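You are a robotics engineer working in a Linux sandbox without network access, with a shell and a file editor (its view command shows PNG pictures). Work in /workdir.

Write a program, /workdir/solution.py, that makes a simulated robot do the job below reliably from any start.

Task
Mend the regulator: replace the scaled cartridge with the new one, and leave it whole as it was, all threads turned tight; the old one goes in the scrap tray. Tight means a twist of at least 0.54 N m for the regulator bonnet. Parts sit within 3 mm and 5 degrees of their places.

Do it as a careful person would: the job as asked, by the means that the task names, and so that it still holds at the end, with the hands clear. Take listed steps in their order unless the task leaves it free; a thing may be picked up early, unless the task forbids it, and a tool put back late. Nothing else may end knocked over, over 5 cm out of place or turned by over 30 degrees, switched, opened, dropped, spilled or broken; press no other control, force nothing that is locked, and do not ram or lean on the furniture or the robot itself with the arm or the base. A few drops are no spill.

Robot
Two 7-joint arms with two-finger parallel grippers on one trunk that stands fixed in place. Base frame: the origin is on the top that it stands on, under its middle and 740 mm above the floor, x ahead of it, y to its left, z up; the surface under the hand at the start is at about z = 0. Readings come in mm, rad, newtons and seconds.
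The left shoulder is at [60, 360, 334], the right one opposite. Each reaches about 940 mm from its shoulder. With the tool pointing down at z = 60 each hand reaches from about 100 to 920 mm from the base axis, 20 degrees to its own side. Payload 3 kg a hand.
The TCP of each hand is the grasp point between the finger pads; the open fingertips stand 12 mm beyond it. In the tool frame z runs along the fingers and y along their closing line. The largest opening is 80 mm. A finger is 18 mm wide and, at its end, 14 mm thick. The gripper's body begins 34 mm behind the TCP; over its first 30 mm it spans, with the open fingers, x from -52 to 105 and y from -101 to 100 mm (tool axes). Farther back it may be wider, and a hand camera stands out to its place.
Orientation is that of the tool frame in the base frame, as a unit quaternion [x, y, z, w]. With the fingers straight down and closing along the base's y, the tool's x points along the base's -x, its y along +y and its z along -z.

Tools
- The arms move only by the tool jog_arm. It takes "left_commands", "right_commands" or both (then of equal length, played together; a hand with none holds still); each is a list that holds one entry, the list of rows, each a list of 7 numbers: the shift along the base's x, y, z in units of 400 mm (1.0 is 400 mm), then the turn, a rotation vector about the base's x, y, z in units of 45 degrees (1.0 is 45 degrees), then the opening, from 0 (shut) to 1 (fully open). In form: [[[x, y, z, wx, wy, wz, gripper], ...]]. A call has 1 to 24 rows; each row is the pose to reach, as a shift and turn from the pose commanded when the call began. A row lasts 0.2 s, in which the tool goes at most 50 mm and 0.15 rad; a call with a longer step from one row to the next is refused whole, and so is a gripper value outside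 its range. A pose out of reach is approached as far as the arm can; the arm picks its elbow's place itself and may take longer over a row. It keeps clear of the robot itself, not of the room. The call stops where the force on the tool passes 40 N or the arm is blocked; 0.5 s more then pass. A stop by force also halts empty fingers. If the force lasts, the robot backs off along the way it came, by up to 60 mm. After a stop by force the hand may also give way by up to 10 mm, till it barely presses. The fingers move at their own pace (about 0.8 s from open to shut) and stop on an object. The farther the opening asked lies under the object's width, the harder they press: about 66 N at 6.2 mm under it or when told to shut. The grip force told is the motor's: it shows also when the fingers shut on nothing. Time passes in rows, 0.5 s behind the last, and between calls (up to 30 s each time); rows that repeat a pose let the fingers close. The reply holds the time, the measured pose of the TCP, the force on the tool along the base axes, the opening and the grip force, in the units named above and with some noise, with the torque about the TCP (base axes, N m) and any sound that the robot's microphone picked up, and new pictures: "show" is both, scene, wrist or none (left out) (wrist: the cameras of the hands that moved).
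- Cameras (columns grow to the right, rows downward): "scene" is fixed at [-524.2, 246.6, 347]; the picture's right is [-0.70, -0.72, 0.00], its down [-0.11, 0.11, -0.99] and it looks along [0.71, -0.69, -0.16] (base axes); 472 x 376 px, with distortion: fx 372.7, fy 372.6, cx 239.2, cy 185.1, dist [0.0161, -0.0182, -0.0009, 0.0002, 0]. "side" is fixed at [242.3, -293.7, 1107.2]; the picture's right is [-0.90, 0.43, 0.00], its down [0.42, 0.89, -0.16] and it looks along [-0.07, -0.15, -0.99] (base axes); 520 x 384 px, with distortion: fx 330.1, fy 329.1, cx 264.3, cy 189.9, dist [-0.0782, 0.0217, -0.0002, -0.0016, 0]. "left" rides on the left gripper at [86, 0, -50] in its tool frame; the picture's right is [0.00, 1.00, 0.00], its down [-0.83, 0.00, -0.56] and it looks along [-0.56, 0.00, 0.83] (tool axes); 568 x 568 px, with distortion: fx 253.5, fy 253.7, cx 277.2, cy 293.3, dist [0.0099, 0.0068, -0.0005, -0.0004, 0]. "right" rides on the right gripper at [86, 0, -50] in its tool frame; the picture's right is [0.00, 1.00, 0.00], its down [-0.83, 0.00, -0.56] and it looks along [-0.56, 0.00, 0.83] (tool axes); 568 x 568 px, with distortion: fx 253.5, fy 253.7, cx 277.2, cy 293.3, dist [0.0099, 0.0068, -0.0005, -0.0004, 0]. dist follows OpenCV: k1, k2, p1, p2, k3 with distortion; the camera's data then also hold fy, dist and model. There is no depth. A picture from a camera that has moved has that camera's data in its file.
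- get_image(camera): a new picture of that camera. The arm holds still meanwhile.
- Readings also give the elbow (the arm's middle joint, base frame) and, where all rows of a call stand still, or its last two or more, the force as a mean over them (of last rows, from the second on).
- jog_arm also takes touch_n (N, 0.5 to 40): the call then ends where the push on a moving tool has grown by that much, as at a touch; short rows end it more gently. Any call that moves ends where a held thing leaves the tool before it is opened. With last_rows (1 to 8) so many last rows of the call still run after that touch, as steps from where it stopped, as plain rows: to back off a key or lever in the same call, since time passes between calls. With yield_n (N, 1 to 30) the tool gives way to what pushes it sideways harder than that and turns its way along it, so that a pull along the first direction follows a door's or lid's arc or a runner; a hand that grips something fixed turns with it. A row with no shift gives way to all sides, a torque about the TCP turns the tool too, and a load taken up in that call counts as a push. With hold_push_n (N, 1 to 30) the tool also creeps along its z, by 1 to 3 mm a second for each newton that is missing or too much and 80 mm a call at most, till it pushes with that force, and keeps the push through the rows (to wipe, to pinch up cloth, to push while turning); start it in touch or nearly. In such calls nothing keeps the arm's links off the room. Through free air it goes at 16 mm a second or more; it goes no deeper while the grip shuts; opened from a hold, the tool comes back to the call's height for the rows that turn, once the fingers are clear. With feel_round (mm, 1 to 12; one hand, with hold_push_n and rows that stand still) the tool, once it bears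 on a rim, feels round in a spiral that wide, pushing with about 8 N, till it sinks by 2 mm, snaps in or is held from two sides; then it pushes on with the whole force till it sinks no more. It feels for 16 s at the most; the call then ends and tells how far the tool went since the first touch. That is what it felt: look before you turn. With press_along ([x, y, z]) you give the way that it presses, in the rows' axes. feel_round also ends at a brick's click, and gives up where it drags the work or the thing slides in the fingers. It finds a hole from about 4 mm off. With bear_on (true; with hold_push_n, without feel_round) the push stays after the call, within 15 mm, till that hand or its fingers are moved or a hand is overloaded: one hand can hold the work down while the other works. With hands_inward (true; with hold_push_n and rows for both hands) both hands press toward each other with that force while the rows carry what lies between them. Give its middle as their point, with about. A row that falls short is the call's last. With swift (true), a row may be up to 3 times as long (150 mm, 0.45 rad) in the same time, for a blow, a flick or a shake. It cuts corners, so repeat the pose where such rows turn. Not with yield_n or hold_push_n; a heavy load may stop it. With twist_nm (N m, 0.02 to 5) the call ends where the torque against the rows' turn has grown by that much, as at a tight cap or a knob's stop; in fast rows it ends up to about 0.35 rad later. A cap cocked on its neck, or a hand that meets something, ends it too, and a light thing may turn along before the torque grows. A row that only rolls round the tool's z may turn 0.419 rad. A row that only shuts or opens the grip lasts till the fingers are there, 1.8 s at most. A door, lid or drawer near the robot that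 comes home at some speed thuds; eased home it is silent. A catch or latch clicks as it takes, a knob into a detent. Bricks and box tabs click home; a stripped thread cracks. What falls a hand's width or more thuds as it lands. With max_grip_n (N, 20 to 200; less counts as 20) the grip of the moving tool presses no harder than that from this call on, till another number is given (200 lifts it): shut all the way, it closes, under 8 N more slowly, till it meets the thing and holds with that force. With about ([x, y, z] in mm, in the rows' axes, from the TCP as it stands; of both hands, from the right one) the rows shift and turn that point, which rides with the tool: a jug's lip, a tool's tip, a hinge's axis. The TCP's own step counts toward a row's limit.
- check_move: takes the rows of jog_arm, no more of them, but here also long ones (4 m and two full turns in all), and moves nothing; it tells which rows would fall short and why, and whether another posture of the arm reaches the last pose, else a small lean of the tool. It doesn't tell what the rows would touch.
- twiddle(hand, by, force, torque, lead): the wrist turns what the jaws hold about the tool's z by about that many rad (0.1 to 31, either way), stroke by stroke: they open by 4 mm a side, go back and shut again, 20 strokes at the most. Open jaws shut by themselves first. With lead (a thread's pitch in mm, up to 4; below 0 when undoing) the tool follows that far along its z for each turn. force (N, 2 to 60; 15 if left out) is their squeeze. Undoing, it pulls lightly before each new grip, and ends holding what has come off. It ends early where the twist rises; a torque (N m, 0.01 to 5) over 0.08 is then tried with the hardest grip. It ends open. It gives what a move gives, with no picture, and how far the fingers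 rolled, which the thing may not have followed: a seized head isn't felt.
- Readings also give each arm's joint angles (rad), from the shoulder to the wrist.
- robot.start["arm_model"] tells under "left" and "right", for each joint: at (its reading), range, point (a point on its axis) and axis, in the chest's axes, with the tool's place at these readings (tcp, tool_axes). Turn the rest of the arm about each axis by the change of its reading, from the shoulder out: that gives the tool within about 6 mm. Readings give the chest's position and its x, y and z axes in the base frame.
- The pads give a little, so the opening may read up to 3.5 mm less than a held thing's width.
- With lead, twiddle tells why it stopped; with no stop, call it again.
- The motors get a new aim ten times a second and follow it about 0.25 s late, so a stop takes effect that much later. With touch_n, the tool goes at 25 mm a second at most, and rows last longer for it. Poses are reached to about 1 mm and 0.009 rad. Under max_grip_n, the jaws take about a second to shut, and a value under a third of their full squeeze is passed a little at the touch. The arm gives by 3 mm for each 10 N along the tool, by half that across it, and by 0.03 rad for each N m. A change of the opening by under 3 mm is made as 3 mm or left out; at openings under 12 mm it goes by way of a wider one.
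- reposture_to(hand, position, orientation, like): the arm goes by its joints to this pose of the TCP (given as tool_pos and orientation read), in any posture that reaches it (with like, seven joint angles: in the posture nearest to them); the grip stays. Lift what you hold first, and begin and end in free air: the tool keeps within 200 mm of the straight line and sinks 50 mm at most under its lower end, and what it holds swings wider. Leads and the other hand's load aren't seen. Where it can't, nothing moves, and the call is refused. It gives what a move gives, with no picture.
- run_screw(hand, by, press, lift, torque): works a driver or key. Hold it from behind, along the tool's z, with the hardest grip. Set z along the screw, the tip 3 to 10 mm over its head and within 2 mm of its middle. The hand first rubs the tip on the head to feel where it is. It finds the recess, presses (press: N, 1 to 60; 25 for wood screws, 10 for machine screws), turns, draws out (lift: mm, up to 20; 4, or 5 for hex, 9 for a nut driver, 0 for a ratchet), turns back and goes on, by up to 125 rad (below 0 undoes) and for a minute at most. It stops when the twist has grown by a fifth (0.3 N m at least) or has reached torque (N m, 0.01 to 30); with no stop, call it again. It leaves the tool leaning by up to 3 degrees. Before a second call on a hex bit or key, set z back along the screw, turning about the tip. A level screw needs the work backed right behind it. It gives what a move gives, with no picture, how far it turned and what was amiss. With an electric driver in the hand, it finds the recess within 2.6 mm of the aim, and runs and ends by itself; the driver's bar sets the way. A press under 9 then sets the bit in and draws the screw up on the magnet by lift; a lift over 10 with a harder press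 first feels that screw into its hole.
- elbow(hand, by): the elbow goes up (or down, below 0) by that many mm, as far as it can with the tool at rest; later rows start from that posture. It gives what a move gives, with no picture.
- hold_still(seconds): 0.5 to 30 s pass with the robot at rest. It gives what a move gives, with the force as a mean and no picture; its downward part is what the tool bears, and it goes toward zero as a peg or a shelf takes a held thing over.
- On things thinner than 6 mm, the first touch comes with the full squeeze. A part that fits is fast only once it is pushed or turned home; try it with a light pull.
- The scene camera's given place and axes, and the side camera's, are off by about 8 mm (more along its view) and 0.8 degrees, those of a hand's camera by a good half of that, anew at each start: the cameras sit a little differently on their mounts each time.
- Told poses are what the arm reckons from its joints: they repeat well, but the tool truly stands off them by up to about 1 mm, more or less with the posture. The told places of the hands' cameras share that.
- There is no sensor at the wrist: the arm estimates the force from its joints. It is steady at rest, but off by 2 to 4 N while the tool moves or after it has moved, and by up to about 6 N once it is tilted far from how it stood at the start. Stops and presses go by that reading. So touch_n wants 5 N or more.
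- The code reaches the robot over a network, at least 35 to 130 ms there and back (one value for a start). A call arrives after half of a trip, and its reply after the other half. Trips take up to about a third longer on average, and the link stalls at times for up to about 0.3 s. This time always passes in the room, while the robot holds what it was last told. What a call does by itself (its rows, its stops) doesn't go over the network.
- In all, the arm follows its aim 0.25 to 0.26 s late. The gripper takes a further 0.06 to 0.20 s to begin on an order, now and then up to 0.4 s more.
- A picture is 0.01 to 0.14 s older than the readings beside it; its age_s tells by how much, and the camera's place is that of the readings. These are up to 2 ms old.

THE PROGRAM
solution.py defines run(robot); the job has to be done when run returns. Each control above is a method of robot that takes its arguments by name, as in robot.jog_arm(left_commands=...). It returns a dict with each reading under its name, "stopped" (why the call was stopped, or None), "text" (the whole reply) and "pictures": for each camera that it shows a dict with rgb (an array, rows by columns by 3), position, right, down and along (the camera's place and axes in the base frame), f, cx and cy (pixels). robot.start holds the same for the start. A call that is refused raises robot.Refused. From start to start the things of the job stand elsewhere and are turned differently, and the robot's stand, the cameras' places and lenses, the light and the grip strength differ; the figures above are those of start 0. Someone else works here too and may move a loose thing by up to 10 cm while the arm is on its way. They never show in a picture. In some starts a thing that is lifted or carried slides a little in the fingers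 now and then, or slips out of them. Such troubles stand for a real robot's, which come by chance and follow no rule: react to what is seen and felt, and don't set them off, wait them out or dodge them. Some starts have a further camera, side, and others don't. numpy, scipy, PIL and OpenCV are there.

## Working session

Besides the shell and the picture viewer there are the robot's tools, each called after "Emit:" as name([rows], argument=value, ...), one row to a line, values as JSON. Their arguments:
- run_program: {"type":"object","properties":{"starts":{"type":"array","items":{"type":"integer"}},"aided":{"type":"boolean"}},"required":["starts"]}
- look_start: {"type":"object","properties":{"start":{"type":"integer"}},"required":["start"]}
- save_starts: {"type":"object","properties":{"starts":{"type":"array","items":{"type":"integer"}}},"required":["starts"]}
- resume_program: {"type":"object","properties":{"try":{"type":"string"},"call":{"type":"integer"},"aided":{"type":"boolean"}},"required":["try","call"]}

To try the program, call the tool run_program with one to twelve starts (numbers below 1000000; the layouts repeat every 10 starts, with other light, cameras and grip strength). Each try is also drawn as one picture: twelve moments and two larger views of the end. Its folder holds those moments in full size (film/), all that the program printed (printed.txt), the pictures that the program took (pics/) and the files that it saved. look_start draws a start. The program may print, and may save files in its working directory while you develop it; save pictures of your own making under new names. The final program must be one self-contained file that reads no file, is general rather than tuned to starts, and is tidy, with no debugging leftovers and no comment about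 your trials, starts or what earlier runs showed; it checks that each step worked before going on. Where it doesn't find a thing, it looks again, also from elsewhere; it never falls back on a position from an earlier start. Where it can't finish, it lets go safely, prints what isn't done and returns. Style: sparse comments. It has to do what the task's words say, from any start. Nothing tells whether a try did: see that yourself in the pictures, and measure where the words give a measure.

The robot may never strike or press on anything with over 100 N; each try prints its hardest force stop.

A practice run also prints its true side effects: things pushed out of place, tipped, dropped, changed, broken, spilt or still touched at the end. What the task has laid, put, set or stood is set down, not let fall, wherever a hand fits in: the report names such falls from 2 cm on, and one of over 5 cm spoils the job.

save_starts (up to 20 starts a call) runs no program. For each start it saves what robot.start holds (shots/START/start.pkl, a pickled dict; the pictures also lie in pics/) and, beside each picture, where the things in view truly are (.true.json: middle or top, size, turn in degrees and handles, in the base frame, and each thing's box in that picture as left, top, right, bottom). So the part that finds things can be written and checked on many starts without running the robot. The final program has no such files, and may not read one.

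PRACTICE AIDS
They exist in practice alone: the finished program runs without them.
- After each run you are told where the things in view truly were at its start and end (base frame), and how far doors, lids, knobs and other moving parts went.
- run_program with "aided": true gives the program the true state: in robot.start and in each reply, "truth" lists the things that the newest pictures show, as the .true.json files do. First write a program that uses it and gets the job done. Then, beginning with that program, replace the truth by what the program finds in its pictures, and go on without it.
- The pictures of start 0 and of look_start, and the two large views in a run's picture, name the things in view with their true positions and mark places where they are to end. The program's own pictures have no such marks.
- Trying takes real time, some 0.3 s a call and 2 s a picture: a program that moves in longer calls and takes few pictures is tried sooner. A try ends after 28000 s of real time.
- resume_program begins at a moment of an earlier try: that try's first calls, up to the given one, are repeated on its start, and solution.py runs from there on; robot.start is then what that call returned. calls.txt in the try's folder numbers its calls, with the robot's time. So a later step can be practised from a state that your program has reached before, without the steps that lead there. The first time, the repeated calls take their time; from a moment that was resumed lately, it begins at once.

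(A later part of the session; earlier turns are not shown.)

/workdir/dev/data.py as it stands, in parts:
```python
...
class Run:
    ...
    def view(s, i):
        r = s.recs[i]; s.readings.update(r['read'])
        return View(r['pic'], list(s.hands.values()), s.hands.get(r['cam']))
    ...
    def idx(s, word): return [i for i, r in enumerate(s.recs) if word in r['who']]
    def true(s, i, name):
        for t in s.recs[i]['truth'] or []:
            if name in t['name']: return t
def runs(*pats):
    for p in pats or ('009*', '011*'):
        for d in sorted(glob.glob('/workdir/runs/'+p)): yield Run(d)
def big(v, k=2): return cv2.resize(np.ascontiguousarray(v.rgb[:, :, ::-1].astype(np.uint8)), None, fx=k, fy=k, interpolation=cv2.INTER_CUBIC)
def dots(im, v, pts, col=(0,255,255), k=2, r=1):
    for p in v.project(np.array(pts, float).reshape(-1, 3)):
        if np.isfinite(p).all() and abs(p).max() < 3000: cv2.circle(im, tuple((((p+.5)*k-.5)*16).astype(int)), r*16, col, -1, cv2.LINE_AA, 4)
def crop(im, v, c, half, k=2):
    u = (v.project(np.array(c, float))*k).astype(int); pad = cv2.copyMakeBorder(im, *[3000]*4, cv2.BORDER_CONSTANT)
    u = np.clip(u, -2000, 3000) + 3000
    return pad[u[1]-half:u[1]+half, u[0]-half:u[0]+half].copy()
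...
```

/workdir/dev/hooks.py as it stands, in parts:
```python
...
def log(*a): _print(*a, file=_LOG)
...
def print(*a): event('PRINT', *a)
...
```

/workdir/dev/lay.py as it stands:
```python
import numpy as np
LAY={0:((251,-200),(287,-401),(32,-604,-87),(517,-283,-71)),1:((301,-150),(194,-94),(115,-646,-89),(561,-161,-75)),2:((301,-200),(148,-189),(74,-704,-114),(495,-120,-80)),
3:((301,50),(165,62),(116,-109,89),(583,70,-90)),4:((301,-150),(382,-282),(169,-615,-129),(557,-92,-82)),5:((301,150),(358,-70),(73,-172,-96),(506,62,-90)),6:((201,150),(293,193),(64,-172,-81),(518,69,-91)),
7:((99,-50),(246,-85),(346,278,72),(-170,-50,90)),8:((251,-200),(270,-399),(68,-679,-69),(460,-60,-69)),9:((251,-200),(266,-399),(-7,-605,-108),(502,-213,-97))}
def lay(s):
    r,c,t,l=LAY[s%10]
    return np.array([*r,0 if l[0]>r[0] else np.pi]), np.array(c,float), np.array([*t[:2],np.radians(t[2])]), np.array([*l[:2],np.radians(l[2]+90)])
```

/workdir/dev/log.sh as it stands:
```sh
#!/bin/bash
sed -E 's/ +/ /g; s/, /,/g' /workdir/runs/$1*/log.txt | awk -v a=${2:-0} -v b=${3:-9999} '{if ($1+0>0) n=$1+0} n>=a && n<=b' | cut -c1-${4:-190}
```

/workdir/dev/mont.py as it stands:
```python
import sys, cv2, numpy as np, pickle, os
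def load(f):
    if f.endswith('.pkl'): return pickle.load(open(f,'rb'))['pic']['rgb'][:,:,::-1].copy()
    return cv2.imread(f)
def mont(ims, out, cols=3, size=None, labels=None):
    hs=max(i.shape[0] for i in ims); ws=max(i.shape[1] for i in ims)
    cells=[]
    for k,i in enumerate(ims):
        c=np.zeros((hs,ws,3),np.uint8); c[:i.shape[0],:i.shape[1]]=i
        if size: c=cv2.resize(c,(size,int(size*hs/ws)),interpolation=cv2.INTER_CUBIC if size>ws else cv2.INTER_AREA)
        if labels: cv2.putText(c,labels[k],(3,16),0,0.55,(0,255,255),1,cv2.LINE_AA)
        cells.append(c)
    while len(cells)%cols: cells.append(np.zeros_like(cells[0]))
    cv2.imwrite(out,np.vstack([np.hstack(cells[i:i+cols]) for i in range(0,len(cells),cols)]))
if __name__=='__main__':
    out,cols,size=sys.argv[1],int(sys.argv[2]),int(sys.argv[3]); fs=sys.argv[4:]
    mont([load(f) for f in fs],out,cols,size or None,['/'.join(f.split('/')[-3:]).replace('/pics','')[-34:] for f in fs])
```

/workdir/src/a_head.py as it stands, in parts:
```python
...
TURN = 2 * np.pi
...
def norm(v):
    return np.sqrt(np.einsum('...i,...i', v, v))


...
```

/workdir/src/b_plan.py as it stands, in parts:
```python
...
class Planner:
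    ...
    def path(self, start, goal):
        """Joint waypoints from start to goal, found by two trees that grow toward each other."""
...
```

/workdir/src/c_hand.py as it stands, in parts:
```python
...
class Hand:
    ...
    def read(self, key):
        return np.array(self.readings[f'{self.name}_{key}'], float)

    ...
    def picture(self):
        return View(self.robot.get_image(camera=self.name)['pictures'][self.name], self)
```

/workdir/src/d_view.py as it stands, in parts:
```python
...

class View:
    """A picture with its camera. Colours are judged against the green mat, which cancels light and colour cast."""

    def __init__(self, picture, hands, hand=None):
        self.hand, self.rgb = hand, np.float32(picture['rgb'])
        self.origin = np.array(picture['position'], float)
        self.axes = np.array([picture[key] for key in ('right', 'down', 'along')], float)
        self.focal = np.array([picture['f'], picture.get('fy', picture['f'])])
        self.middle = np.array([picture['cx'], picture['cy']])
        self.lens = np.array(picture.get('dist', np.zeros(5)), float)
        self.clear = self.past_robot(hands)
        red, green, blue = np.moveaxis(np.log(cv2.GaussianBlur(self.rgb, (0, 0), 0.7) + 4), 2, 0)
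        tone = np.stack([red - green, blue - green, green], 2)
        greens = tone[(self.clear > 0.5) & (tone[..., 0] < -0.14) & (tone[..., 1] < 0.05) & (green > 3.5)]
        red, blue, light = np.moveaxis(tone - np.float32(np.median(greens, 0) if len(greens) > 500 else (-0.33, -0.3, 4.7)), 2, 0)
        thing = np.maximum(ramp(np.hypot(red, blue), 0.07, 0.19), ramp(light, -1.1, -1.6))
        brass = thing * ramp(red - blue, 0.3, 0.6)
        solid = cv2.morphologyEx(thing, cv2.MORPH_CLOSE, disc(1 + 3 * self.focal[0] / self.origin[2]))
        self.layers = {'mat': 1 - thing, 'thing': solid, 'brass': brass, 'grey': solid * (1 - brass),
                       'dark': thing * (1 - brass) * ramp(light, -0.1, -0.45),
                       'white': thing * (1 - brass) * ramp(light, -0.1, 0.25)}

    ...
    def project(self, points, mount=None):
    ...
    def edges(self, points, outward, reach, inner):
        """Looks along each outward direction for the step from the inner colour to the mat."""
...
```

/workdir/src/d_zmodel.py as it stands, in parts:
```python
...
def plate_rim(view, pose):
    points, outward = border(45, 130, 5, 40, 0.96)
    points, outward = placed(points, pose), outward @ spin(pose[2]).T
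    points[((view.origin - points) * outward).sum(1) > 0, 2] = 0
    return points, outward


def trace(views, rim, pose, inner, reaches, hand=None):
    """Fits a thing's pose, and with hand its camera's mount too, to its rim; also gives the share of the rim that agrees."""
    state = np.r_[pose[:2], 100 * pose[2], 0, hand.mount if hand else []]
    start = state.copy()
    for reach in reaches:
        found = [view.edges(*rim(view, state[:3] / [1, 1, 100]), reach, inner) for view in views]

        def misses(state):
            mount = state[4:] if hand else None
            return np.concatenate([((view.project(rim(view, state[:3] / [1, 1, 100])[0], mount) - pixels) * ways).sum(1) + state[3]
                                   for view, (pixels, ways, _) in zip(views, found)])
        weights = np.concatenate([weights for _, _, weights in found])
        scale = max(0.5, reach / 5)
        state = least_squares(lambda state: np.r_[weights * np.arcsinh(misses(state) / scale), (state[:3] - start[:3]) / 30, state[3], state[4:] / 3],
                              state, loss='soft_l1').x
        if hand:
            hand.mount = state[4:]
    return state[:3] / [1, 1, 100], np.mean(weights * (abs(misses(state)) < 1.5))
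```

View /workdir/view/m1.png

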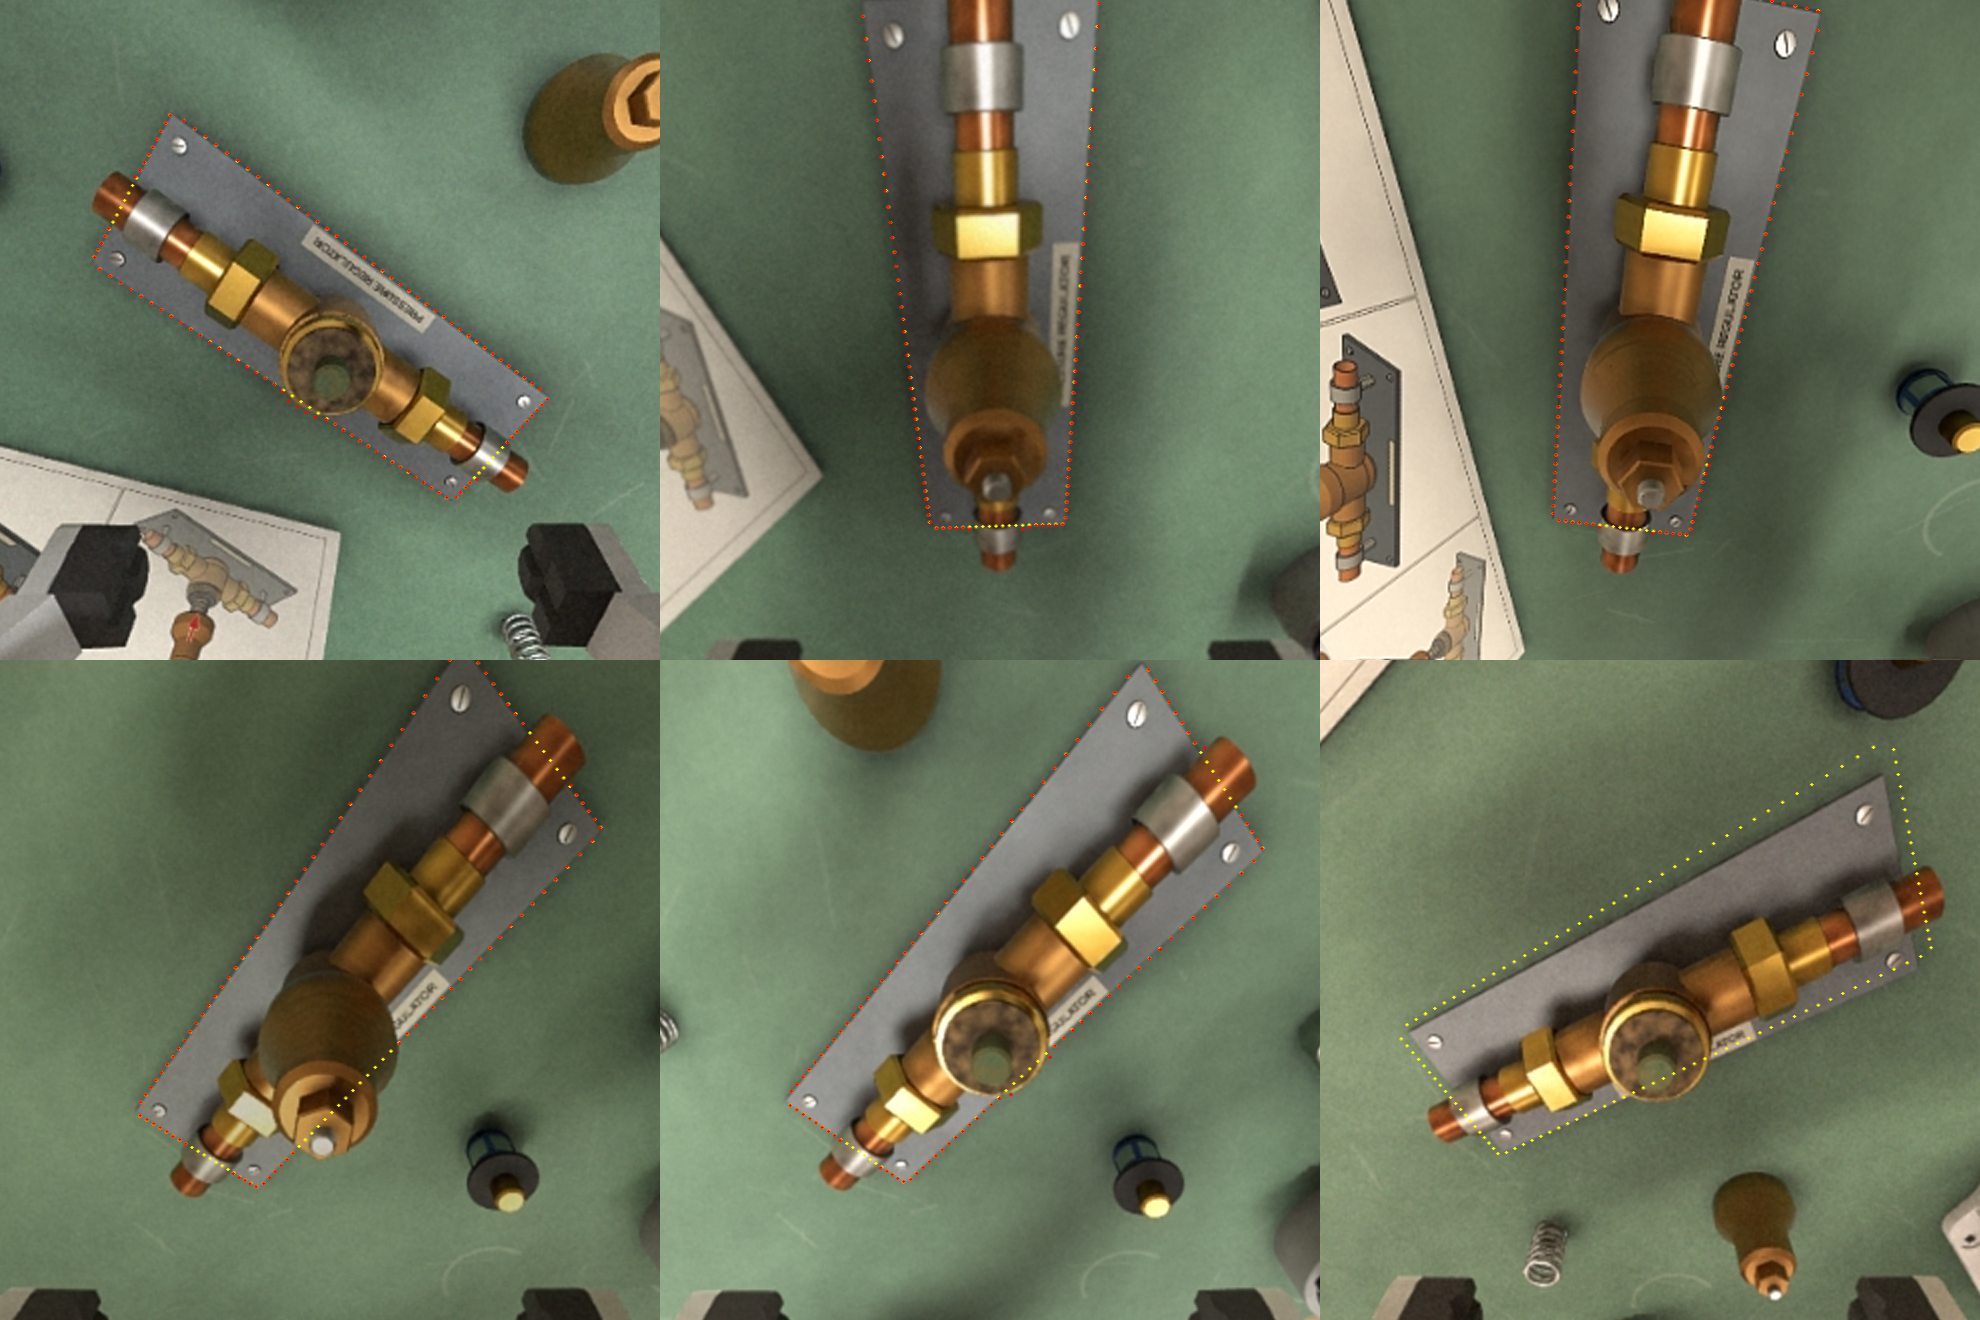

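```bash
cd /workdir; cat > /tmp/v3.py <<'E'
import sys,glob,pickle; sys.path.insert(0,'/workdir/dev')
from data import *
def ref(rgb):
    red, green, blue = np.moveaxis(np.log(cv2.GaussianBlur(np.float32(rgb), (0, 0), 2)[::4,::4] + 4), 2, 0)
    tone = np.stack([red - green, blue - green, green], 2).reshape(-1,3)
    tone=tone[tone[:,2]>3.3]
    m=np.median(tone[np.argsort(tone[:,0]+0.3*tone[:,1])[:len(tone)//40]],0)
    for _ in range(6):
        near=norm(tone[:,:2]-m[:2])<0.09
        m=np.median(tone[near],0)
    return m, near.mean()
for r in runs():
    for cam in ('right','left'):
        M=[ref(r.start['pictures'][cam]['rgb'])]+[ref(x['pic']['rgb']) for x in r.recs if x['cam']==cam]
        A=np.array([m for m,_ in M]); print(r.n,cam,len(A),'min',A.min(0),'max',A.max(0),'share %.2f'%min(s for _,s in M))
    for cam in ('scene','side'):
        if cam in r.start['pictures']: print('     ',cam,*ref(r.start['pictures'][cam]['rgb']))
E
python3 /tmp/v3.py
```

```text
0 right 5 min [-0.19 -0.19  4.62] max [-0.18 -0.19  4.84] share 0.33
0 left 12 min [-0.17 -0.23  4.42] max [-0.16 -0.21  4.79] share 0.36
      scene [-0.17 -0.23  4.81] 0.1315194793455663
      side [-0.26 -0.15  4.73] 0.17419871794871794
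22 right 3 min [-0.18 -0.24  4.76] max [-0.17 -0.24  4.85] share 0.34
22 left 7 min [-0.15 -0.25  4.65] max [-0.14 -0.23  4.75] share 0.19
      scene [-0.21 -0.24  4.73] 0.13199024302104978
      side [-0.15 -0.22  4.52] 0.18567192884045197
23 right 17 min [-0.16 -0.3   4.57] max [-0.15 -0.26  4.94] share 0.29
23 left 6 min [-0.16 -0.23  4.81] max [-0.16 -0.22  5.06] share 0.37
      scene [-0.19 -0.24  5.01] 0.2718578002345935
      side [-0.16 -0.24  4.75] 0.19861969344354385
24 right 6 min [-0.1  -0.27  4.64] max [-0.09 -0.26  4.84] share 0.31
24 left 16 min [-0.12 -0.26  4.35] max [-0.1  -0.24  4.73] share 0.25
      scene [-0.13 -0.27  4.64] 0.15530645452901826
      side [-0.11 -0.24  4.46] 0.2238530638434392
25 right 10 min [-0.15 -0.21  4.66] max [-0.13 -0.19  5.02] share 0.17
25 left 6 min [-0.19 -0.18  4.57] max [-0.18 -0.17  4.82] share 0.33
      scene [-0.18 -0.23  4.82] 0.24093778178539224
      side [-0.14 -0.22  4.62] 0.11530094271211022
26 right 17 min [-0.21 -0.22  4.4 ] max [-0.19 -0.19  4.72] share 0.24
26 left 6 min [-0.17 -0.22  4.6 ] max [-0.16 -0.2   4.84] share 0.34
      scene [-0.11 -0.24  4.68] 0.2293045607035996
      side [-0.08 -0.25  4.54] 0.25408784866944534
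27 right 3 min [-0.22 -0.21  4.73] max [-0.21 -0.2   4.88] share 0.24
27 left 19 min [-0.09 -0.27  4.54] max [-0.08 -0.25  4.77] share 0.24
      scene [-0.11 -0.26  4.84] 0.22143953761401608
      side [-0.15 -0.21  4.53] 0.23791583166332667
28 right 11 min [-0.27 -0.19  4.65] max [-0.25 -0.16  4.95] share 0.38
28 left 14 min [-0.16 -0.26  4.63] max [-0.14 -0.24  4.9 ] share 0.18
      scene [-0.18 -0.27  4.74] 0.06425920897818807
      side [-0.18 -0.23  4.57] 0.23176791152428275
29 right 8 min [-0.32 -0.17  4.59] max [-0.31 -0.15  4.85] share 0.35
29 left 8 min [-0.2  -0.22  4.46] max [-0.19 -0.21  4.69] share 0.31
      scene [-0.18 -0.26  4.81] 0.2643917451122375
      side [-0.16 -0.24  4.78] 0.19783653846153845
30 right 6 min [-0.19 -0.24  4.73] max [-0.17 -0.23  4.87] share 0.29
30 left 16 min [-0.21 -0.25  4.67] max [-0.2  -0.23  4.99] share 0.35
      scene [-0.2  -0.24  4.79] 0.06539089424995466
      side [-0.14 -0.22  4.59] 0.221875
31 right 6 min [-0.17 -0.25  4.66] max [-0.16 -0.24  4.89] share 0.35
31 left 20 min [-0.17 -0.26  4.43] max [-0.15 -0.24  4.76] share 0.28
      scene [-0.21 -0.24  4.65] 0.16711784876376107
      side [-0.14 -0.26  4.63] 0.22387820512820514
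33 right 17 min [-0.15 -0.25  4.74] max [-0.13 -0.23  5.17] share 0.28
33 left 6 min [-0.13 -0.21  4.78] max [-0.12 -0.21  4.93] share 0.36
      scene [-0.13 -0.27  4.9 ] 0.2426974395961053
      side [-0.13 -0.25  4.74] 0.3836538461538462
37 right 3 min [-0.14 -0.24  4.47] max [-0.13 -0.23  4.62] share 0.10
37 left 21 min [-0.2  -0.21  4.47] max [-0.19 -0.19  4.77] share 0.25
      scene [-0.15 -0.24  4.65] 0.2511072945855555
      side [-0.14 -0.22  4.68] 0.2627403846153846
```

```bash
cd /workdir; python3 - <<'E'
import re
s=open('src/d_view.py').read()
a=s.index("        red, green, blue = np.moveaxis"); b=s.index("        thing = np.maximum")
s=s[:a]+"""        red, green, blue = np.moveaxis(np.log(cv2.GaussianBlur(self.rgb, (0, 0), 0.7) + 4), 2, 0)
        tone = np.stack([red - green, blue - green, green], 2)
        red, blue, light = np.moveaxis(tone - mat_tone(tone), 2, 0)
"""+s[b:]
s=s.replace('''class View:''','''def mat_tone(tone):
    """The commonest tone among the greenest of a picture."""
    tones = cv2.GaussianBlur(tone, (0, 0), 2)[::4, ::4].reshape(-1, 3)
    tones = tones[tones[:, 2] > min(3.3, np.median(tones[:, 2]) - 0.1)]
    mat = np.median(tones[np.argsort(tones[:, 0] + 0.3 * tones[:, 1])[:len(tones) // 40]], 0)
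    for _ in range(6):
        away = norm(tones[:, :2] - mat[:2])
        mat = np.median(tones[away < away.min() + 0.09], 0)
    return mat if mat[0] < 0.02 and mat[1] < -0.05 else np.float32([-0.17, -0.23, 4.7])


class View:''')
open('src/d_view.py','w').write(s)
s=open('src/d_zmodel.py').read()
s=s.replace("reaches, hand=None):","reaches, hand=None, slack=30):").replace("start[:3]) / 30","start[:3]) / slack")
open('src/d_zmodel.py','w').write(s)
E
cat >> dev/data.py <<'E'
def calibrate(r):
    """main arm first (free pose), then the other with the pose held"""
    I = r.idx('calibrate'); main = r.recs[I[0]]['cam']; pose = r.reg + [3, -3, 0.02]
    for cam in (main, 'left' if main == 'right' else 'right'):
        V = [r.view(i) for i in I + r.idx('survey') if r.recs[i]['cam'] == cam]
        pose, q = trace(V, plate_rim, pose, 'grey', (14, 8, 4, 3), r.hands[cam], 30 if cam == main else 0.3)
        if cam == main: r.pose = pose
    return r.pose
def tactile(r):
    L = [l for l in open(r.d + '/log.txt') if 'unscrew>grip' in l]
    P = np.array([np.fromstring(re.search(r'\[([^\]]*)\]', l).group(1), sep=' ') for l in L[3:]])
    return P[:, :2].mean(0) if len(P) else np.zeros(2)
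E
cat > /tmp/v2.py <<'E'
import sys; sys.path.insert(0,'/workdir/dev')
from data import *
for r in runs():
    p=calibrate(r)
    print(r.n,p-r.reg,'vs tactile',p[:2]-tactile(r),r.hands['right'].mount,r.hands['left'].mount)
E
python3 /tmp/v2.py; bash dev/log.sh 011_start27 20 34 200
```

```text
20 nscrew>reach_into_regulator>calibrate>go l t34 [98.9,-49.7,214.5] y124.5 F [1.5,1.5,1.5] T -0.1 g 80.0 
21 unscrew>reach_into_regulator>calibrate PIC p05 
22 nscrew>reach_into_regulator>calibrate>go l t37 [98.9,-49.9,214.4] y-167.0 F [-0.2,0.3,-0.3] T -0.18 g 80.0 
23 unscrew>reach_into_regulator>calibrate PIC p06 
24 nscrew>reach_into_regulator>calibrate>go l t38 [99.2,-50.1,214.8] y158.7 F [0.3,0.7,1.7] T -0.02 g 80.0 
25 unscrew>reach_into_regulator>calibrate PIC p07 
26 unscrew>reach_into_regulator>calibrate l t40 [99.2,-50.1,214.7] y158.8 F [0.4,0.7,1.9] T -0.03 g 54.1 
27 unscrew>reach_into_regulator>descend>go l t41 [99.1,-49.8,169.0] y158.8 F [-1.3,1.0,0.9] T -0.21 g 54.1 
28 unscrew>reach_into_regulator>feel l t44 [98.9,-50.1,120.2] y158.8 F [0.3,0.5,2.5] T 0.07 g 54.1 
29 unscrew>swing>go l t46 [99.3,-50.3,120.2] y-166.8 F [-0.4,0.0,0.2] T -0.06 g 54.1 
30 unscrew>grip l t48 [99.2,-49.9,120.1] y-166.8 F [0.3,-0.7,-0.9] T -0.09 g 34.2 [bonnet [-0. 0. 14.] t0] 
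31 unscrew l t50 [99.2,-49.9,120.1] y-166.8 F [0.5,-0.7,-0.8] T -0.08 g 54.1 
32 unscrew>swing>go l t52 [99.1,-50.1,120.1] y124.2 F [-0.7,1.7,1.2] T -0.13 g 54.1 
33 unscrew>grip l t54 [99.6,-49.6,119.8] y124.3 F [2.3,3.7,0.3] T -0.11 g 33.9 [bonnet [-0. 1. 14.] t0] 
34 unscrew l t56 [98.9,-49.9,120.0] y124.3 F [0.0,0.8,-0.9] T -0.15 g 53.8 Traceback (most recent call last):
  File "/tmp/v2.py", line 5, in <module>
    print(r.n,p-r.reg,'vs tactile',p[:2]-tactile(r),r.hands['right'].mount,r.hands['left'].mount)
                                         ~~~~~~~^^^
  File "/workdir/dev/data.py", line 46, in tactile
    L = [l for l in open(r.d + '/log.txt') if 'unscrew>grip' in l]
                    ~~~~^^^^^^^^^^^^^^^^^^
FileNotFoundError: [Errno 2] No such file or directory: '/workdir/runs/009_start0/log.txt'
```

```bash
cd /workdir; sed -i "s/for r in runs():/for r in runs('011*'):/" /tmp/v2.py; python3 /tmp/v2.py; bash dev/log.sh 011_start37 30 50 200
```

```text
30 unscrew>grip l t51 [98.8,-50.4,119.8] y-166.8 F [-1.0,4.1,11.9] T -0.09 g 34.0 [bonnet [ 0. -0. 14.] t0] 
31 unscrew l t52 [98.7,-50.7,120.0] y-166.8 F [-1.7,0.8,0.8] T -0.02 g 54.1 
32 unscrew>swing>go l t55 [99.0,-49.9,119.5] y124.2 F [-1.0,-0.3,0.4] T -0.07 g 54.1 
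33 unscrew>grip l t56 [98.7,-50.1,119.5] y124.2 F [-2.4,-1.3,0.4] T -0.04 g 33.8 [bonnet [ 0. -0. 14.] t0] 
!! 34 unscrew stopped in row 1 (left hand): the force on the tool passed its limit at 50 N (the readings are from after the stop); the commanded
34 unscrew l t57 [99.8,-49.7,120.0] y124.2 F [-1.4,0.5,-0.2] T -0.08 g 53.7 STOP
35 unscrew>swing>go l t58 [99.0,-49.8,119.5] y124.2 F [-1.2,0.2,-0.1] T -0.11 g 53.9 
36 unscrew>grip l t60 [98.9,-49.9,119.5] y124.2 F [-1.4,-0.4,-0.1] T -0.11 g 33.6 [bonnet [ 0. -0. 14.] t0] 
37 unscrew l t63 [98.4,-50.5,120.0] y-166.9 F [-0.5,1.0,-1.4] T -0.02 g 33.6 [bonnet [ 1. -0. 14.] t0] 
!! 38 unscrew stopped in row 1 (left hand): the force on the tool passed its limit at 76 N (the readings are from after the stop); the commanded
38 unscrew l t64 [98.5,-50.7,120.2] y-166.9 F [-1.2,-0.2,0.3] T -0.05 g 48.0 STOP
39 unscrew>swing>go l t67 [98.7,-50.4,119.7] y124.1 F [-1.1,0.1,1.0] T -0.05 g 53.5 
40 unscrew>grip l t69 [99.2,-50.5,119.4] y124.2 F [-1.6,-1.0,0.7] T 0.01 g 33.9 [bonnet [-1. -0. 13.] t0] 
41 unscrew l t70 [99.0,-50.4,119.8] y-166.7 F [2.1,-0.9,-2.7] T 0.03 g 33.9 [bonnet [ 0. -0. 14.] t0] 
42 unscrew l t72 [99.0,-50.5,121.9] y-167.1 F [-1.6,0.1,0.9] T -0.12 g 53.9 
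43 unscrew>swing>go l t75 [99.2,-50.1,120.6] y124.3 F [-1.5,0.4,0.4] T -0.19 g 53.9 
44 unscrew>grip l t76 [99.0,-50.3,120.6] y124.3 F [-1.7,0.3,0.2] T -0.17 g 34.0 [bonnet [-0. -0. 15.] t0] 
45 unscrew l t78 [98.8,-50.3,120.9] y-167.0 F [-0.4,-0.8,-3.8] T -0.01 g 34.0 [bonnet [ 0. -0. 14.] t0] 
46 unscrew l t80 [99.0,-50.5,121.7] y-167.1 F [-1.0,-0.1,-0.2] T -0.15 g 54.1 
47 unscrew>swing>go l t82 [98.9,-50.1,120.4] y124.3 F [-1.4,0.7,0.3] T -0.08 g 54.1 
48 unscrew>grip l t84 [98.7,-50.2,120.3] y124.3 F [-1.8,1.3,1.6] T -0.11 g 34.2 [bonnet [-0. -0. 13.] t0] 
49 unscrew l t86 [98.5,-50.4,120.7] y-166.8 F [-0.2,-0.3,-0.7] T -0.06 g 34.2 [bonnet [ 1. -0. 14.] t0] 
50 unscrew l t87 [99.2,-50.2,122.3] y-167.0 F [-1.6,-0.2,0.2] T -0.08 g 54.1 Traceback (most recent call last):
  File "/tmp/v2.py", line 5, in <module>
    print(r.n,p-r.reg,'vs tactile',p[:2]-tactile(r),r.hands['right'].mount,r.hands['left'].mount)
                                         ~~~~~~~^^^
  File "/workdir/dev/data.py", line 47, in tactile
    P = np.array([np.fromstring(re.search(r'\[([^\]]*)\]', l).group(1), sep=' ') for l in L[3:]])
                  ~~~~~~~~~~~~~^^^^^^^^^^^^^^^^^^^^^^^^^^^^^^^^^^^^^^^^^^^^^^^^^
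ValueError: string or file could not be read to its end due to unmatched data
```

```bash
cd /workdir; sed -i "s/np.fromstring(re.search(r'\\\\\[(\[^\\\\\]\]\*)\\\\\]', l).group(1), sep=' ')/eval(re.search(r'\\\\[[^\\\\]]*\\\\]', l).group(0))/" dev/data.py; grep -n "eval" dev/data.py; python3 /tmp/v2.py
```

```text
47:    P = np.array([eval(re.search(r'\[[^\]]*\]', l).group(0)) for l in L[3:]])
22 [2.39 0.77 0.  ] vs tactile [1.72 0.72] [ 4.85 -2.77  7.84  0.81  1.38 -0.79] [-0.96 -3.67  4.68  0.2  -0.78  1.3 ]
23 [-0.24  1.51  0.  ] vs tactile [-0.37  1.58] [ 6.16  4.8   2.86 -1.23  2.4  -0.62] [-0.38  4.37  2.09 -2.31 -0.3  -1.95]
24 [ 1.52 -0.24  0.  ] vs tactile [ 1.33 -0.73] [-2.95  3.15 -9.01 -0.25  0.77 -1.06] [ 0.27 -2.45  3.08  0.99 -1.77  0.6 ]
25 [-1.15  1.1  -0.  ] vs tactile [-1.3   1.42] [-3.91 -2.3  -1.4   1.62  0.85 -1.39] [-6.57  0.42  4.18 -0.96 -1.7  -2.05]
26 [-0.91 -0.31 -0.  ] vs tactile [-1.21 -0.02] [ 1.87 -6.74  7.3   1.56 -1.16 -0.57] [-0.15 -1.04  2.31 -1.2   0.34 -0.63]
27 [-0.21  1.62 -0.  ] vs tactile [-0.95  1.28] [-1.65 -1.86  4.37 -0.08  1.19 -3.83] [ 2.14 -3.32 -3.85 -2.16  0.81  0.8 ]
28 [ 1.17 -0.06  0.  ] vs tactile [ 1.1  -0.26] [ 2.14  6.73  0.52  0.12 -0.52  1.11] [ 0.31 -1.55 -2.05 -0.69 -3.1   1.04]
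29 [-0.41 -0.66  0.01] vs tactile [-0.77 -1.08] [ 0.91 -3.75 -2.13  4.23 -6.43  4.08] [ 0.7   1.44  4.6  -1.2   0.01  2.48]
30 [ 0.31 -1.27  0.  ] vs tactile [ 0.4  -1.12] [-1.1   0.19  3.11 -0.03 -0.64  0.6 ] [ 0.81  1.78 -0.09 -0.39 -1.49  1.28]
31 [-0.3  -0.85  0.01] vs tactile [-0.4  -1.44] [-0.15  1.48 18.15 -1.33  1.23  0.02] [-3.08 -0.47 -0.15  0.94  0.75  0.89]
33 [ 1.18 -1.85 -0.  ] vs tactile [ 0.85 -0.82] [ 9.64  4.17 12.17  2.14 -0.32  0.42] [-4.6   1.78 -5.3   6.24 -2.95  0.71]
37 [0.04 0.3  0.  ] vs tactile [0.18 0.48] [-4.08  1.3  18.33 -0.21  0.85  0.83] [ 1.86  5.95  5.7  -1.87 -0.69  2.45]
```

```bash
cd /workdir; cat > /tmp/v2.py <<'E'
import sys; sys.path.insert(0,'/workdir/dev')
from data import *
import matplotlib; matplotlib.use('Agg'); import matplotlib.pyplot as plt
fig,ax=plt.subplots(6,1,figsize=(16,14))
for k,r in enumerate(runs('011_start22','011_start23','011_start24','011_start25','011_start33','011_start31')):
    I=r.idx('calibrate'); cam=r.recs[I[0]]['cam']; h=r.hands[cam]
    V=[r.view(i) for i in I+r.idx('survey') if r.recs[i]['cam']==cam]
    pose,q=trace(V,plate_rim,r.reg+[3,-3,0.02],'grey',(14,8,4,3),h)
    if k==0: print(V[0].axes, V[0].origin, V[0].focal, V[0].middle, V[0].lens)
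    for j,v in enumerate(V):
        pts,out=plate_rim(v,pose); px,w,wt=v.edges(pts,out,3,'grey')
        m=((px-v.project(pts))*w).sum(1); m[wt<.5]=np.nan
        ax[k].plot(np.arange(len(m))+j*130,m,'.')
        for e in (0,40,80,100,120): ax[k].axvline(e+j*130-.5,c='k',lw=.3)
    ax[k].set_ylim(-1.5,1.5); ax[k].set_title(str(r.n)); ax[k].grid(axis='y')
plt.tight_layout(); plt.savefig('view/m1.png',dpi=90)
E
python3 /tmp/v2.py
```

```text
Traceback (most recent call last):
  File "/tmp/v2.py", line 3, in <module>
    import matplotlib; matplotlib.use('Agg'); import matplotlib.pyplot as plt
    ^^^^^^^^^^^^^^^^^
ModuleNotFoundError: No module named 'matplotlib'
```

View /workdir/view/m1.png

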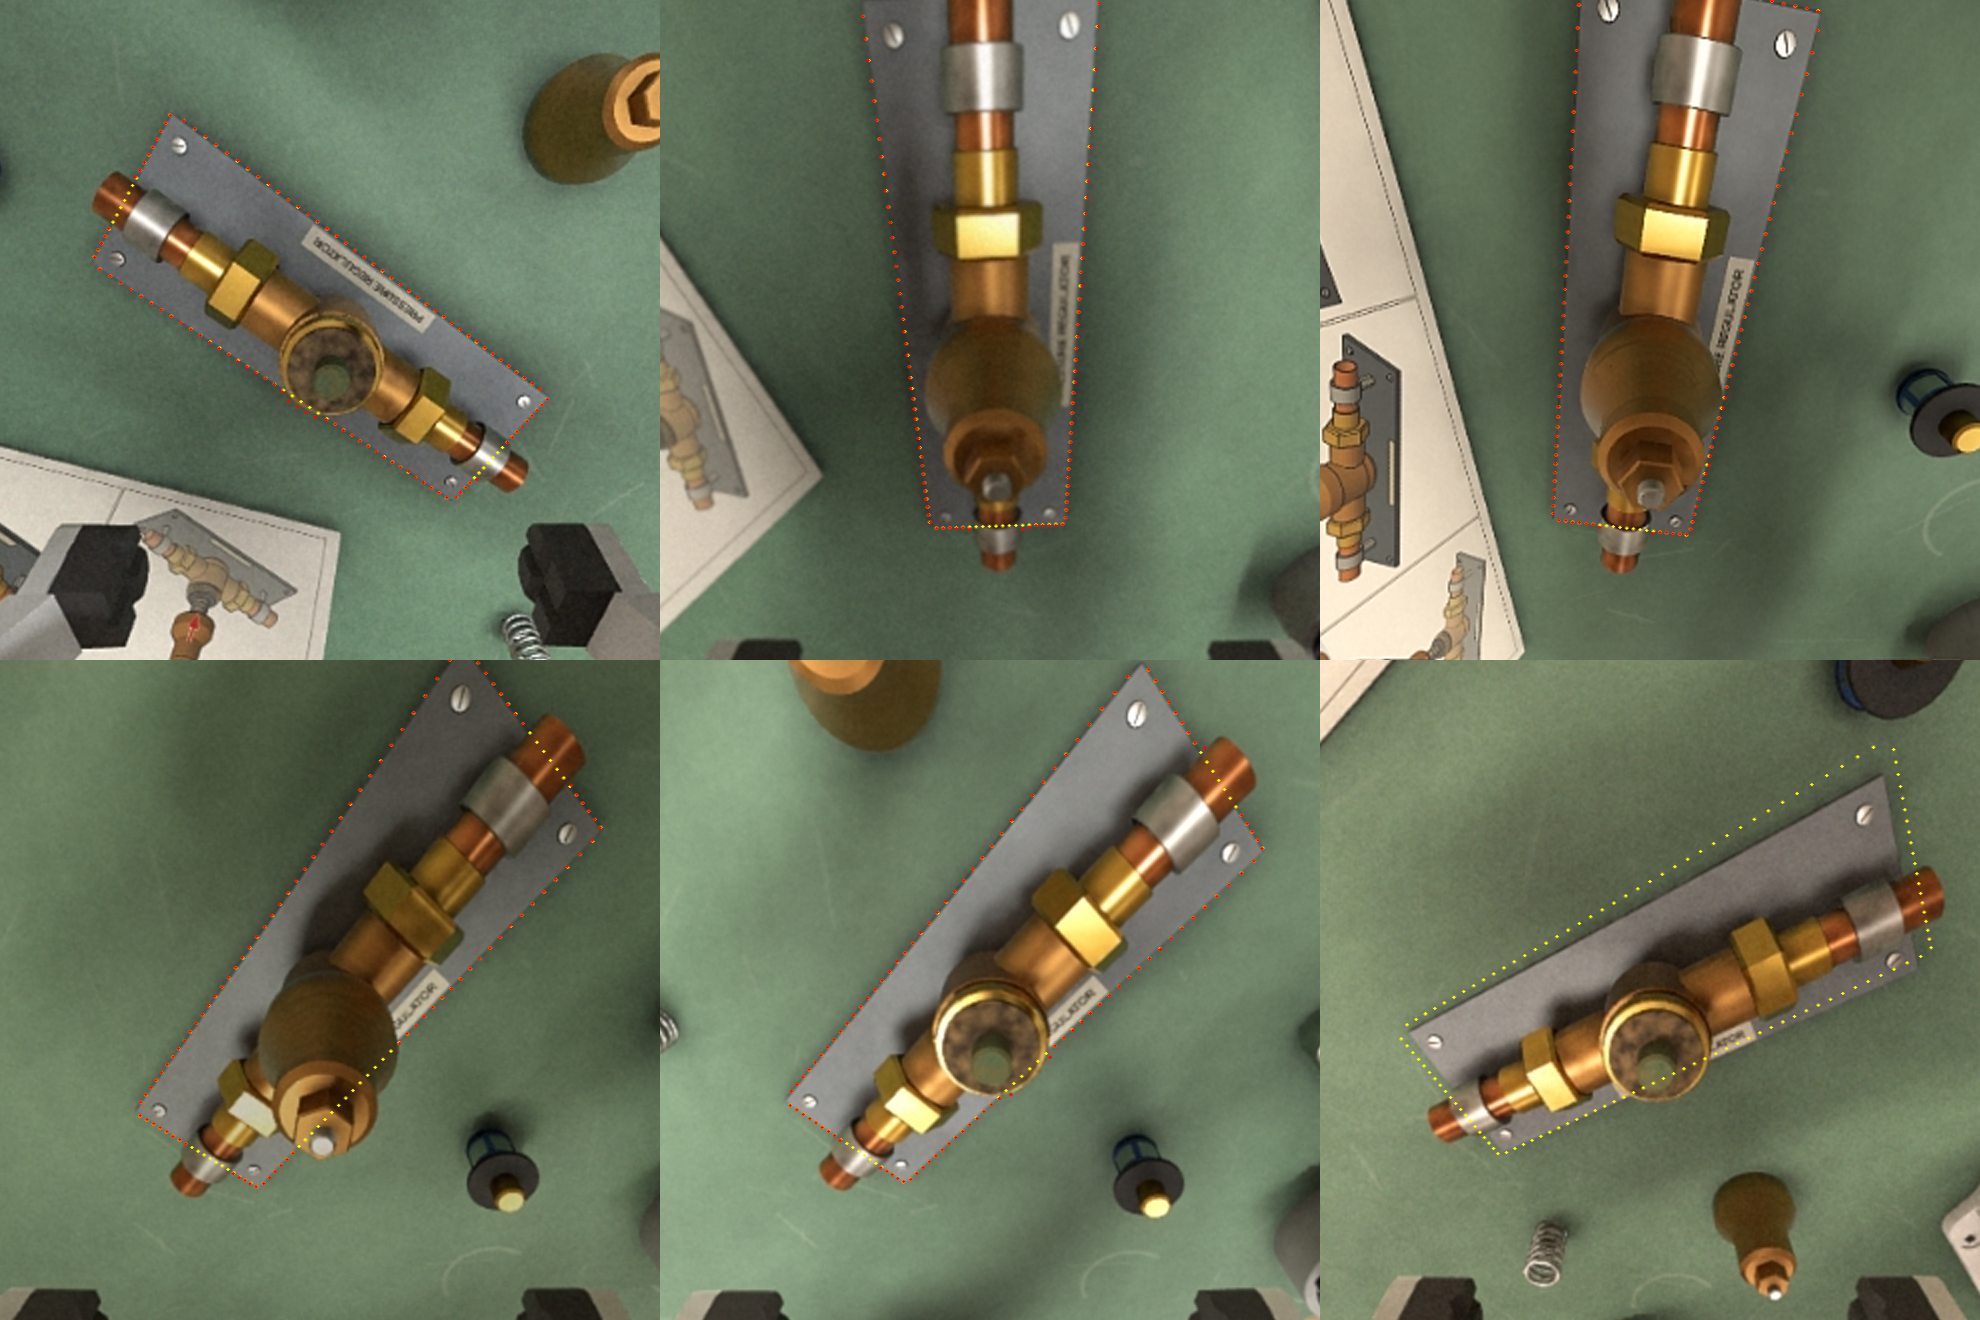

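```bash
cd /workdir; cat > /tmp/v2.py <<'E'
import sys; sys.path.insert(0,'/workdir/dev')
from data import *
import warnings; warnings.simplefilter('ignore')
for k,r in enumerate(runs('011_start22','011_start23','011_start24','011_start25','011_start33','011_start31')):
    I=r.idx('calibrate'); cam=r.recs[I[0]]['cam']; h=r.hands[cam]
    V=[r.view(i) for i in I+r.idx('survey') if r.recs[i]['cam']==cam]
    pose,q=trace(V[:3],plate_rim,r.reg+[3,-3,0.02],'grey',(14,8,4,3),h)
    if k==0: print(V[0].axes.tolist(), V[0].origin.tolist(), V[0].focal, V[0].middle, V[0].lens)
    print(r.n, pose-r.reg, h.mount)
    for j,v in enumerate(V):
        pts,out=plate_rim(v,pose); px,w,wt=v.edges(pts,out,3,'grey')
        m=((px-v.project(pts))*w).sum(1); m[wt<.5]=np.nan
        print('   ',np.nanmean(m.reshape(-1,10),1), 'sd %.2f'%np.nanmean(np.nanstd(m.reshape(-1,10),1)))
E
python3 /tmp/v2.py
```

```text
[[-0.989, -0.1482, -0.0037], [-0.1246, 0.8182, 0.5613], [-0.0802, 0.5556, -0.8276]] [314.6, -285.2, 266.1] [253.5 253.7] [277.2 293.3] [ 0.01  0.01 -0.   -0.    0.  ]
22 [ 2.37  0.58 -0.  ] [-1.78 -4.04  4.12  0.77 -1.02 -1.18]
    [-0.1   0.05  0.17  0.3   0.03  0.12  0.13  0.07  0.09 -0.12  0.17  0.23] sd 0.20
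    [-0.22   nan  0.   -0.15 -0.02 -0.08 -0.1  -0.12 -0.06 -0.1  -0.07  0.04] sd 0.20
    [-0.2   0.05  0.13 -0.05 -0.37 -0.23 -0.1  -0.05 -0.   -0.01  0.12 -0.04] sd 0.20
    [-1.    0.12 -0.87 -0.88 -0.1   0.05  0.05  0.1   0.12 -0.85  0.17  0.22] sd 0.22
    [-0.12  0.75  0.58  0.12 -1.13 -1.02 -0.98 -0.95  0.88 -0.1   1.18  0.35] sd 0.31
23 [-0.1   1.31  0.01] [ 3.56  2.17  1.4   1.78 -0.84  0.29]
    [-0.22 -0.03   nan  0.12  0.    0.15  0.18  0.02  0.13 -0.12  0.22 -0.13] sd 0.15
    [-0.12  1.37 -0.35 -0.27 -0.2  -0.18  0.02 -0.05 -0.47 -0.12  0.08  0.09] sd 0.14
    [-0.13 -0.13  0.18 -0.05 -0.27 -0.22 -0.28 -0.35  0.25 -0.13  0.37 -0.35] sd 0.26
    [ 2.6   2.85  2.87   nan -2.87 -2.85 -2.88 -2.82 -1.13 -1.21  1.71  1.35] sd 0.18
    [ 1.73  1.87   nan  1.81 -2.1  -2.15 -2.13 -2.13  0.75  0.57 -0.96 -1.67] sd 0.24
24 [ 1.41 -0.23 -0.  ] [ 0.8  -3.11  2.11  2.07 -0.97 -0.15]
    [0.37 0.35 0.23 0.58 0.45 0.47 0.33 0.12 0.41 0.12 0.33 0.48] sd 0.24
    [0.06  nan 0.22 0.12 0.15 0.15 0.18 0.4  0.25 0.26 0.13 0.32] sd 0.21
    [-0.    0.27  0.37  0.08 -0.05  0.1   0.23  0.15 -0.06 -0.01  0.25  0.26] sd 0.19
    [-0.02  3.12  0.25  0.13 -0.73 -0.7  -0.55 -0.42  0.38 -0.13 -0.18 -0.25] sd 0.21
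    [ 0.31  1.87  1.73  0.4  -0.95 -0.77 -0.52 -0.43  0.21 -0.1   1.77  0.42] sd 0.31
25 [-1.16  1.04  0.  ] [-4.61 -3.85 -2.32  3.5  -0.06 -0.91]
    [-0.17  0.19   nan -0.1  -0.38 -0.1  -0.15 -0.33 -0.08 -0.07 -0.12 -0.18] sd 0.25
    [-0.15 -0.17 -0.15  0.05 -0.15 -0.07 -0.1  -0.2  -0.21 -0.17 -0.23 -0.37] sd 0.14
    [-0.45   nan -0.45 -0.4  -0.33 -0.23 -0.22 -0.22 -0.25 -0.12  0.03 -0.15] sd 0.24
    [ 0.75  1.23  1.87   nan -1.72 -1.53 -1.45 -1.47 -1.2  -1.3   1.62  0.47] sd 0.27
    [ 0.93   nan   nan  2.88 -1.37 -1.5  -1.63 -1.75 -0.53 -0.45 -0.38 -0.75] sd 0.19
33 [ 1.01 -1.93 -0.  ] [ 9.14  3.91 11.05  2.98 -0.89  0.35]
    [ 0.07  0.1    nan  0.29  0.05  0.15  0.08  0.1  -0.04 -0.03  0.13  0.09] sd 0.14
    [ 0.08  3.13 -0.1   0.03 -0.1  -0.08  0.12  0.15  0.22  0.13  0.12  0.19] sd 0.15
    [-0.23 -0.23  0.02 -0.25 -0.12 -0.15 -0.03 -0.15 -0.25 -0.04  0.63 -0.1 ] sd 0.33
    [ 0.15  0.2   0.5    nan -0.83 -0.82 -0.85 -0.97 -1.05 -1.07  0.29  0.02] sd 0.22
    [ 0.02  1.21  2.38  0.75 -0.8  -0.87 -1.08 -0.95 -0.67 -0.6   0.13 -0.6 ] sd 0.38
31 [-0.33 -1.    0.  ] [-4.23 -1.1  -1.13  1.92 -0.07 -0.73]
    [0.2  0.35 2.16 0.77 0.6  0.58 0.42 0.22 0.84 0.27 0.46 0.23] sd 0.42
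    [0.09  nan 0.4  0.05 0.2  0.23 0.27 0.47 0.   0.04 0.13 0.35] sd 0.34
    [ 0.17  0.25  0.25  0.28 -0.33 -0.17  0.03  0.02  0.25 -0.18  0.63  0.15] sd 0.24
    [-0.77   nan -0.4  -0.82  0.13  0.3   0.43  0.65  0.25 -0.29  0.1  -0.23] sd 0.31
    [ 0.49  1.71  1.75  0.2  -0.88 -0.83 -0.52 -0.47  1.21  0.5   1.82 -0.17] sd 0.51
```

```bash
cd /workdir; cat > /tmp/v2.py <<'E'
import sys; sys.path.insert(0,'/workdir/dev')
from data import *
ims=[]
PROF={'bonnet':[(0,27),(14,27),(40,17),(62,17),(66,19),(68,19),(70,11),(76,11),(82,4)],'spring':[(0,12),(42,12)],'new cart':[(0,12),(36,20),(40,20),(56,7.5)]}
a=np.linspace(0,TURN,60,endpoint=False)
for r in runs('011_start23','011_start26'):
    calibrate(r)
    for name,w in (('new cart','fit_new>pick'),('spring','fit_spring>pick'),('bonnet','fit_bonnet>pick')):
        i=r.idx(w)[-1]; v=r.view(i); t=r.true(i,name); print(t)
        im=big(v,4); c=t['centre']
        for z,rad in PROF[name]: dots(im,v,np.c_[c[0]+rad*np.cos(a),c[1]+rad*np.sin(a),z+0*a],k=4,r=1)
        ims.append(crop(im,v,c,320,4))
mont(ims,'view/m1.png',3,640)
E
python3 /tmp/v2.py
```

```text
{'name': 'new cartridge', 'centre': [165.0, 62.0, 28.0], 'size': [40.0, 40.0, 56.0], 'yaw': -28.0, 'tilt': 0, 'foot_top_z': [0.0, 56.0]}
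{'name': 'regulator spring', 'centre': [421.0, 190.0, 21.0], 'size': [24.0, 24.0, 42.0], 'yaw': 92.0, 'tilt': 0, 'foot_top_z': [0.0, 42.0]}
{'name': 'regulator bonnet', 'centre': [421.0, -10.0, 41.0], 'size': [54.0, 54.0, 82.0], 'yaw': -107.0, 'tilt': 0, 'foot_top_z': [0.0, 82.0]}
{'name': 'new cartridge', 'centre': [293.0, 193.0, 28.0], 'size': [40.0, 40.0, 56.0], 'yaw': 113.0, 'tilt': 0, 'foot_top_z': [0.0, 56.0]}
{'name': 'regulator spring', 'centre': [320.0, 370.0, 21.0], 'size': [24.0, 24.0, 42.0], 'yaw': -110.0, 'tilt': 0, 'foot_top_z': [0.0, 42.0]}
{'name': 'regulator bonnet', 'centre': [341.0, 50.0, 41.0], 'size': [54.0, 54.0, 82.0], 'yaw': -21.0, 'tilt': 0, 'foot_top_z': [0.0, 82.0]}
```

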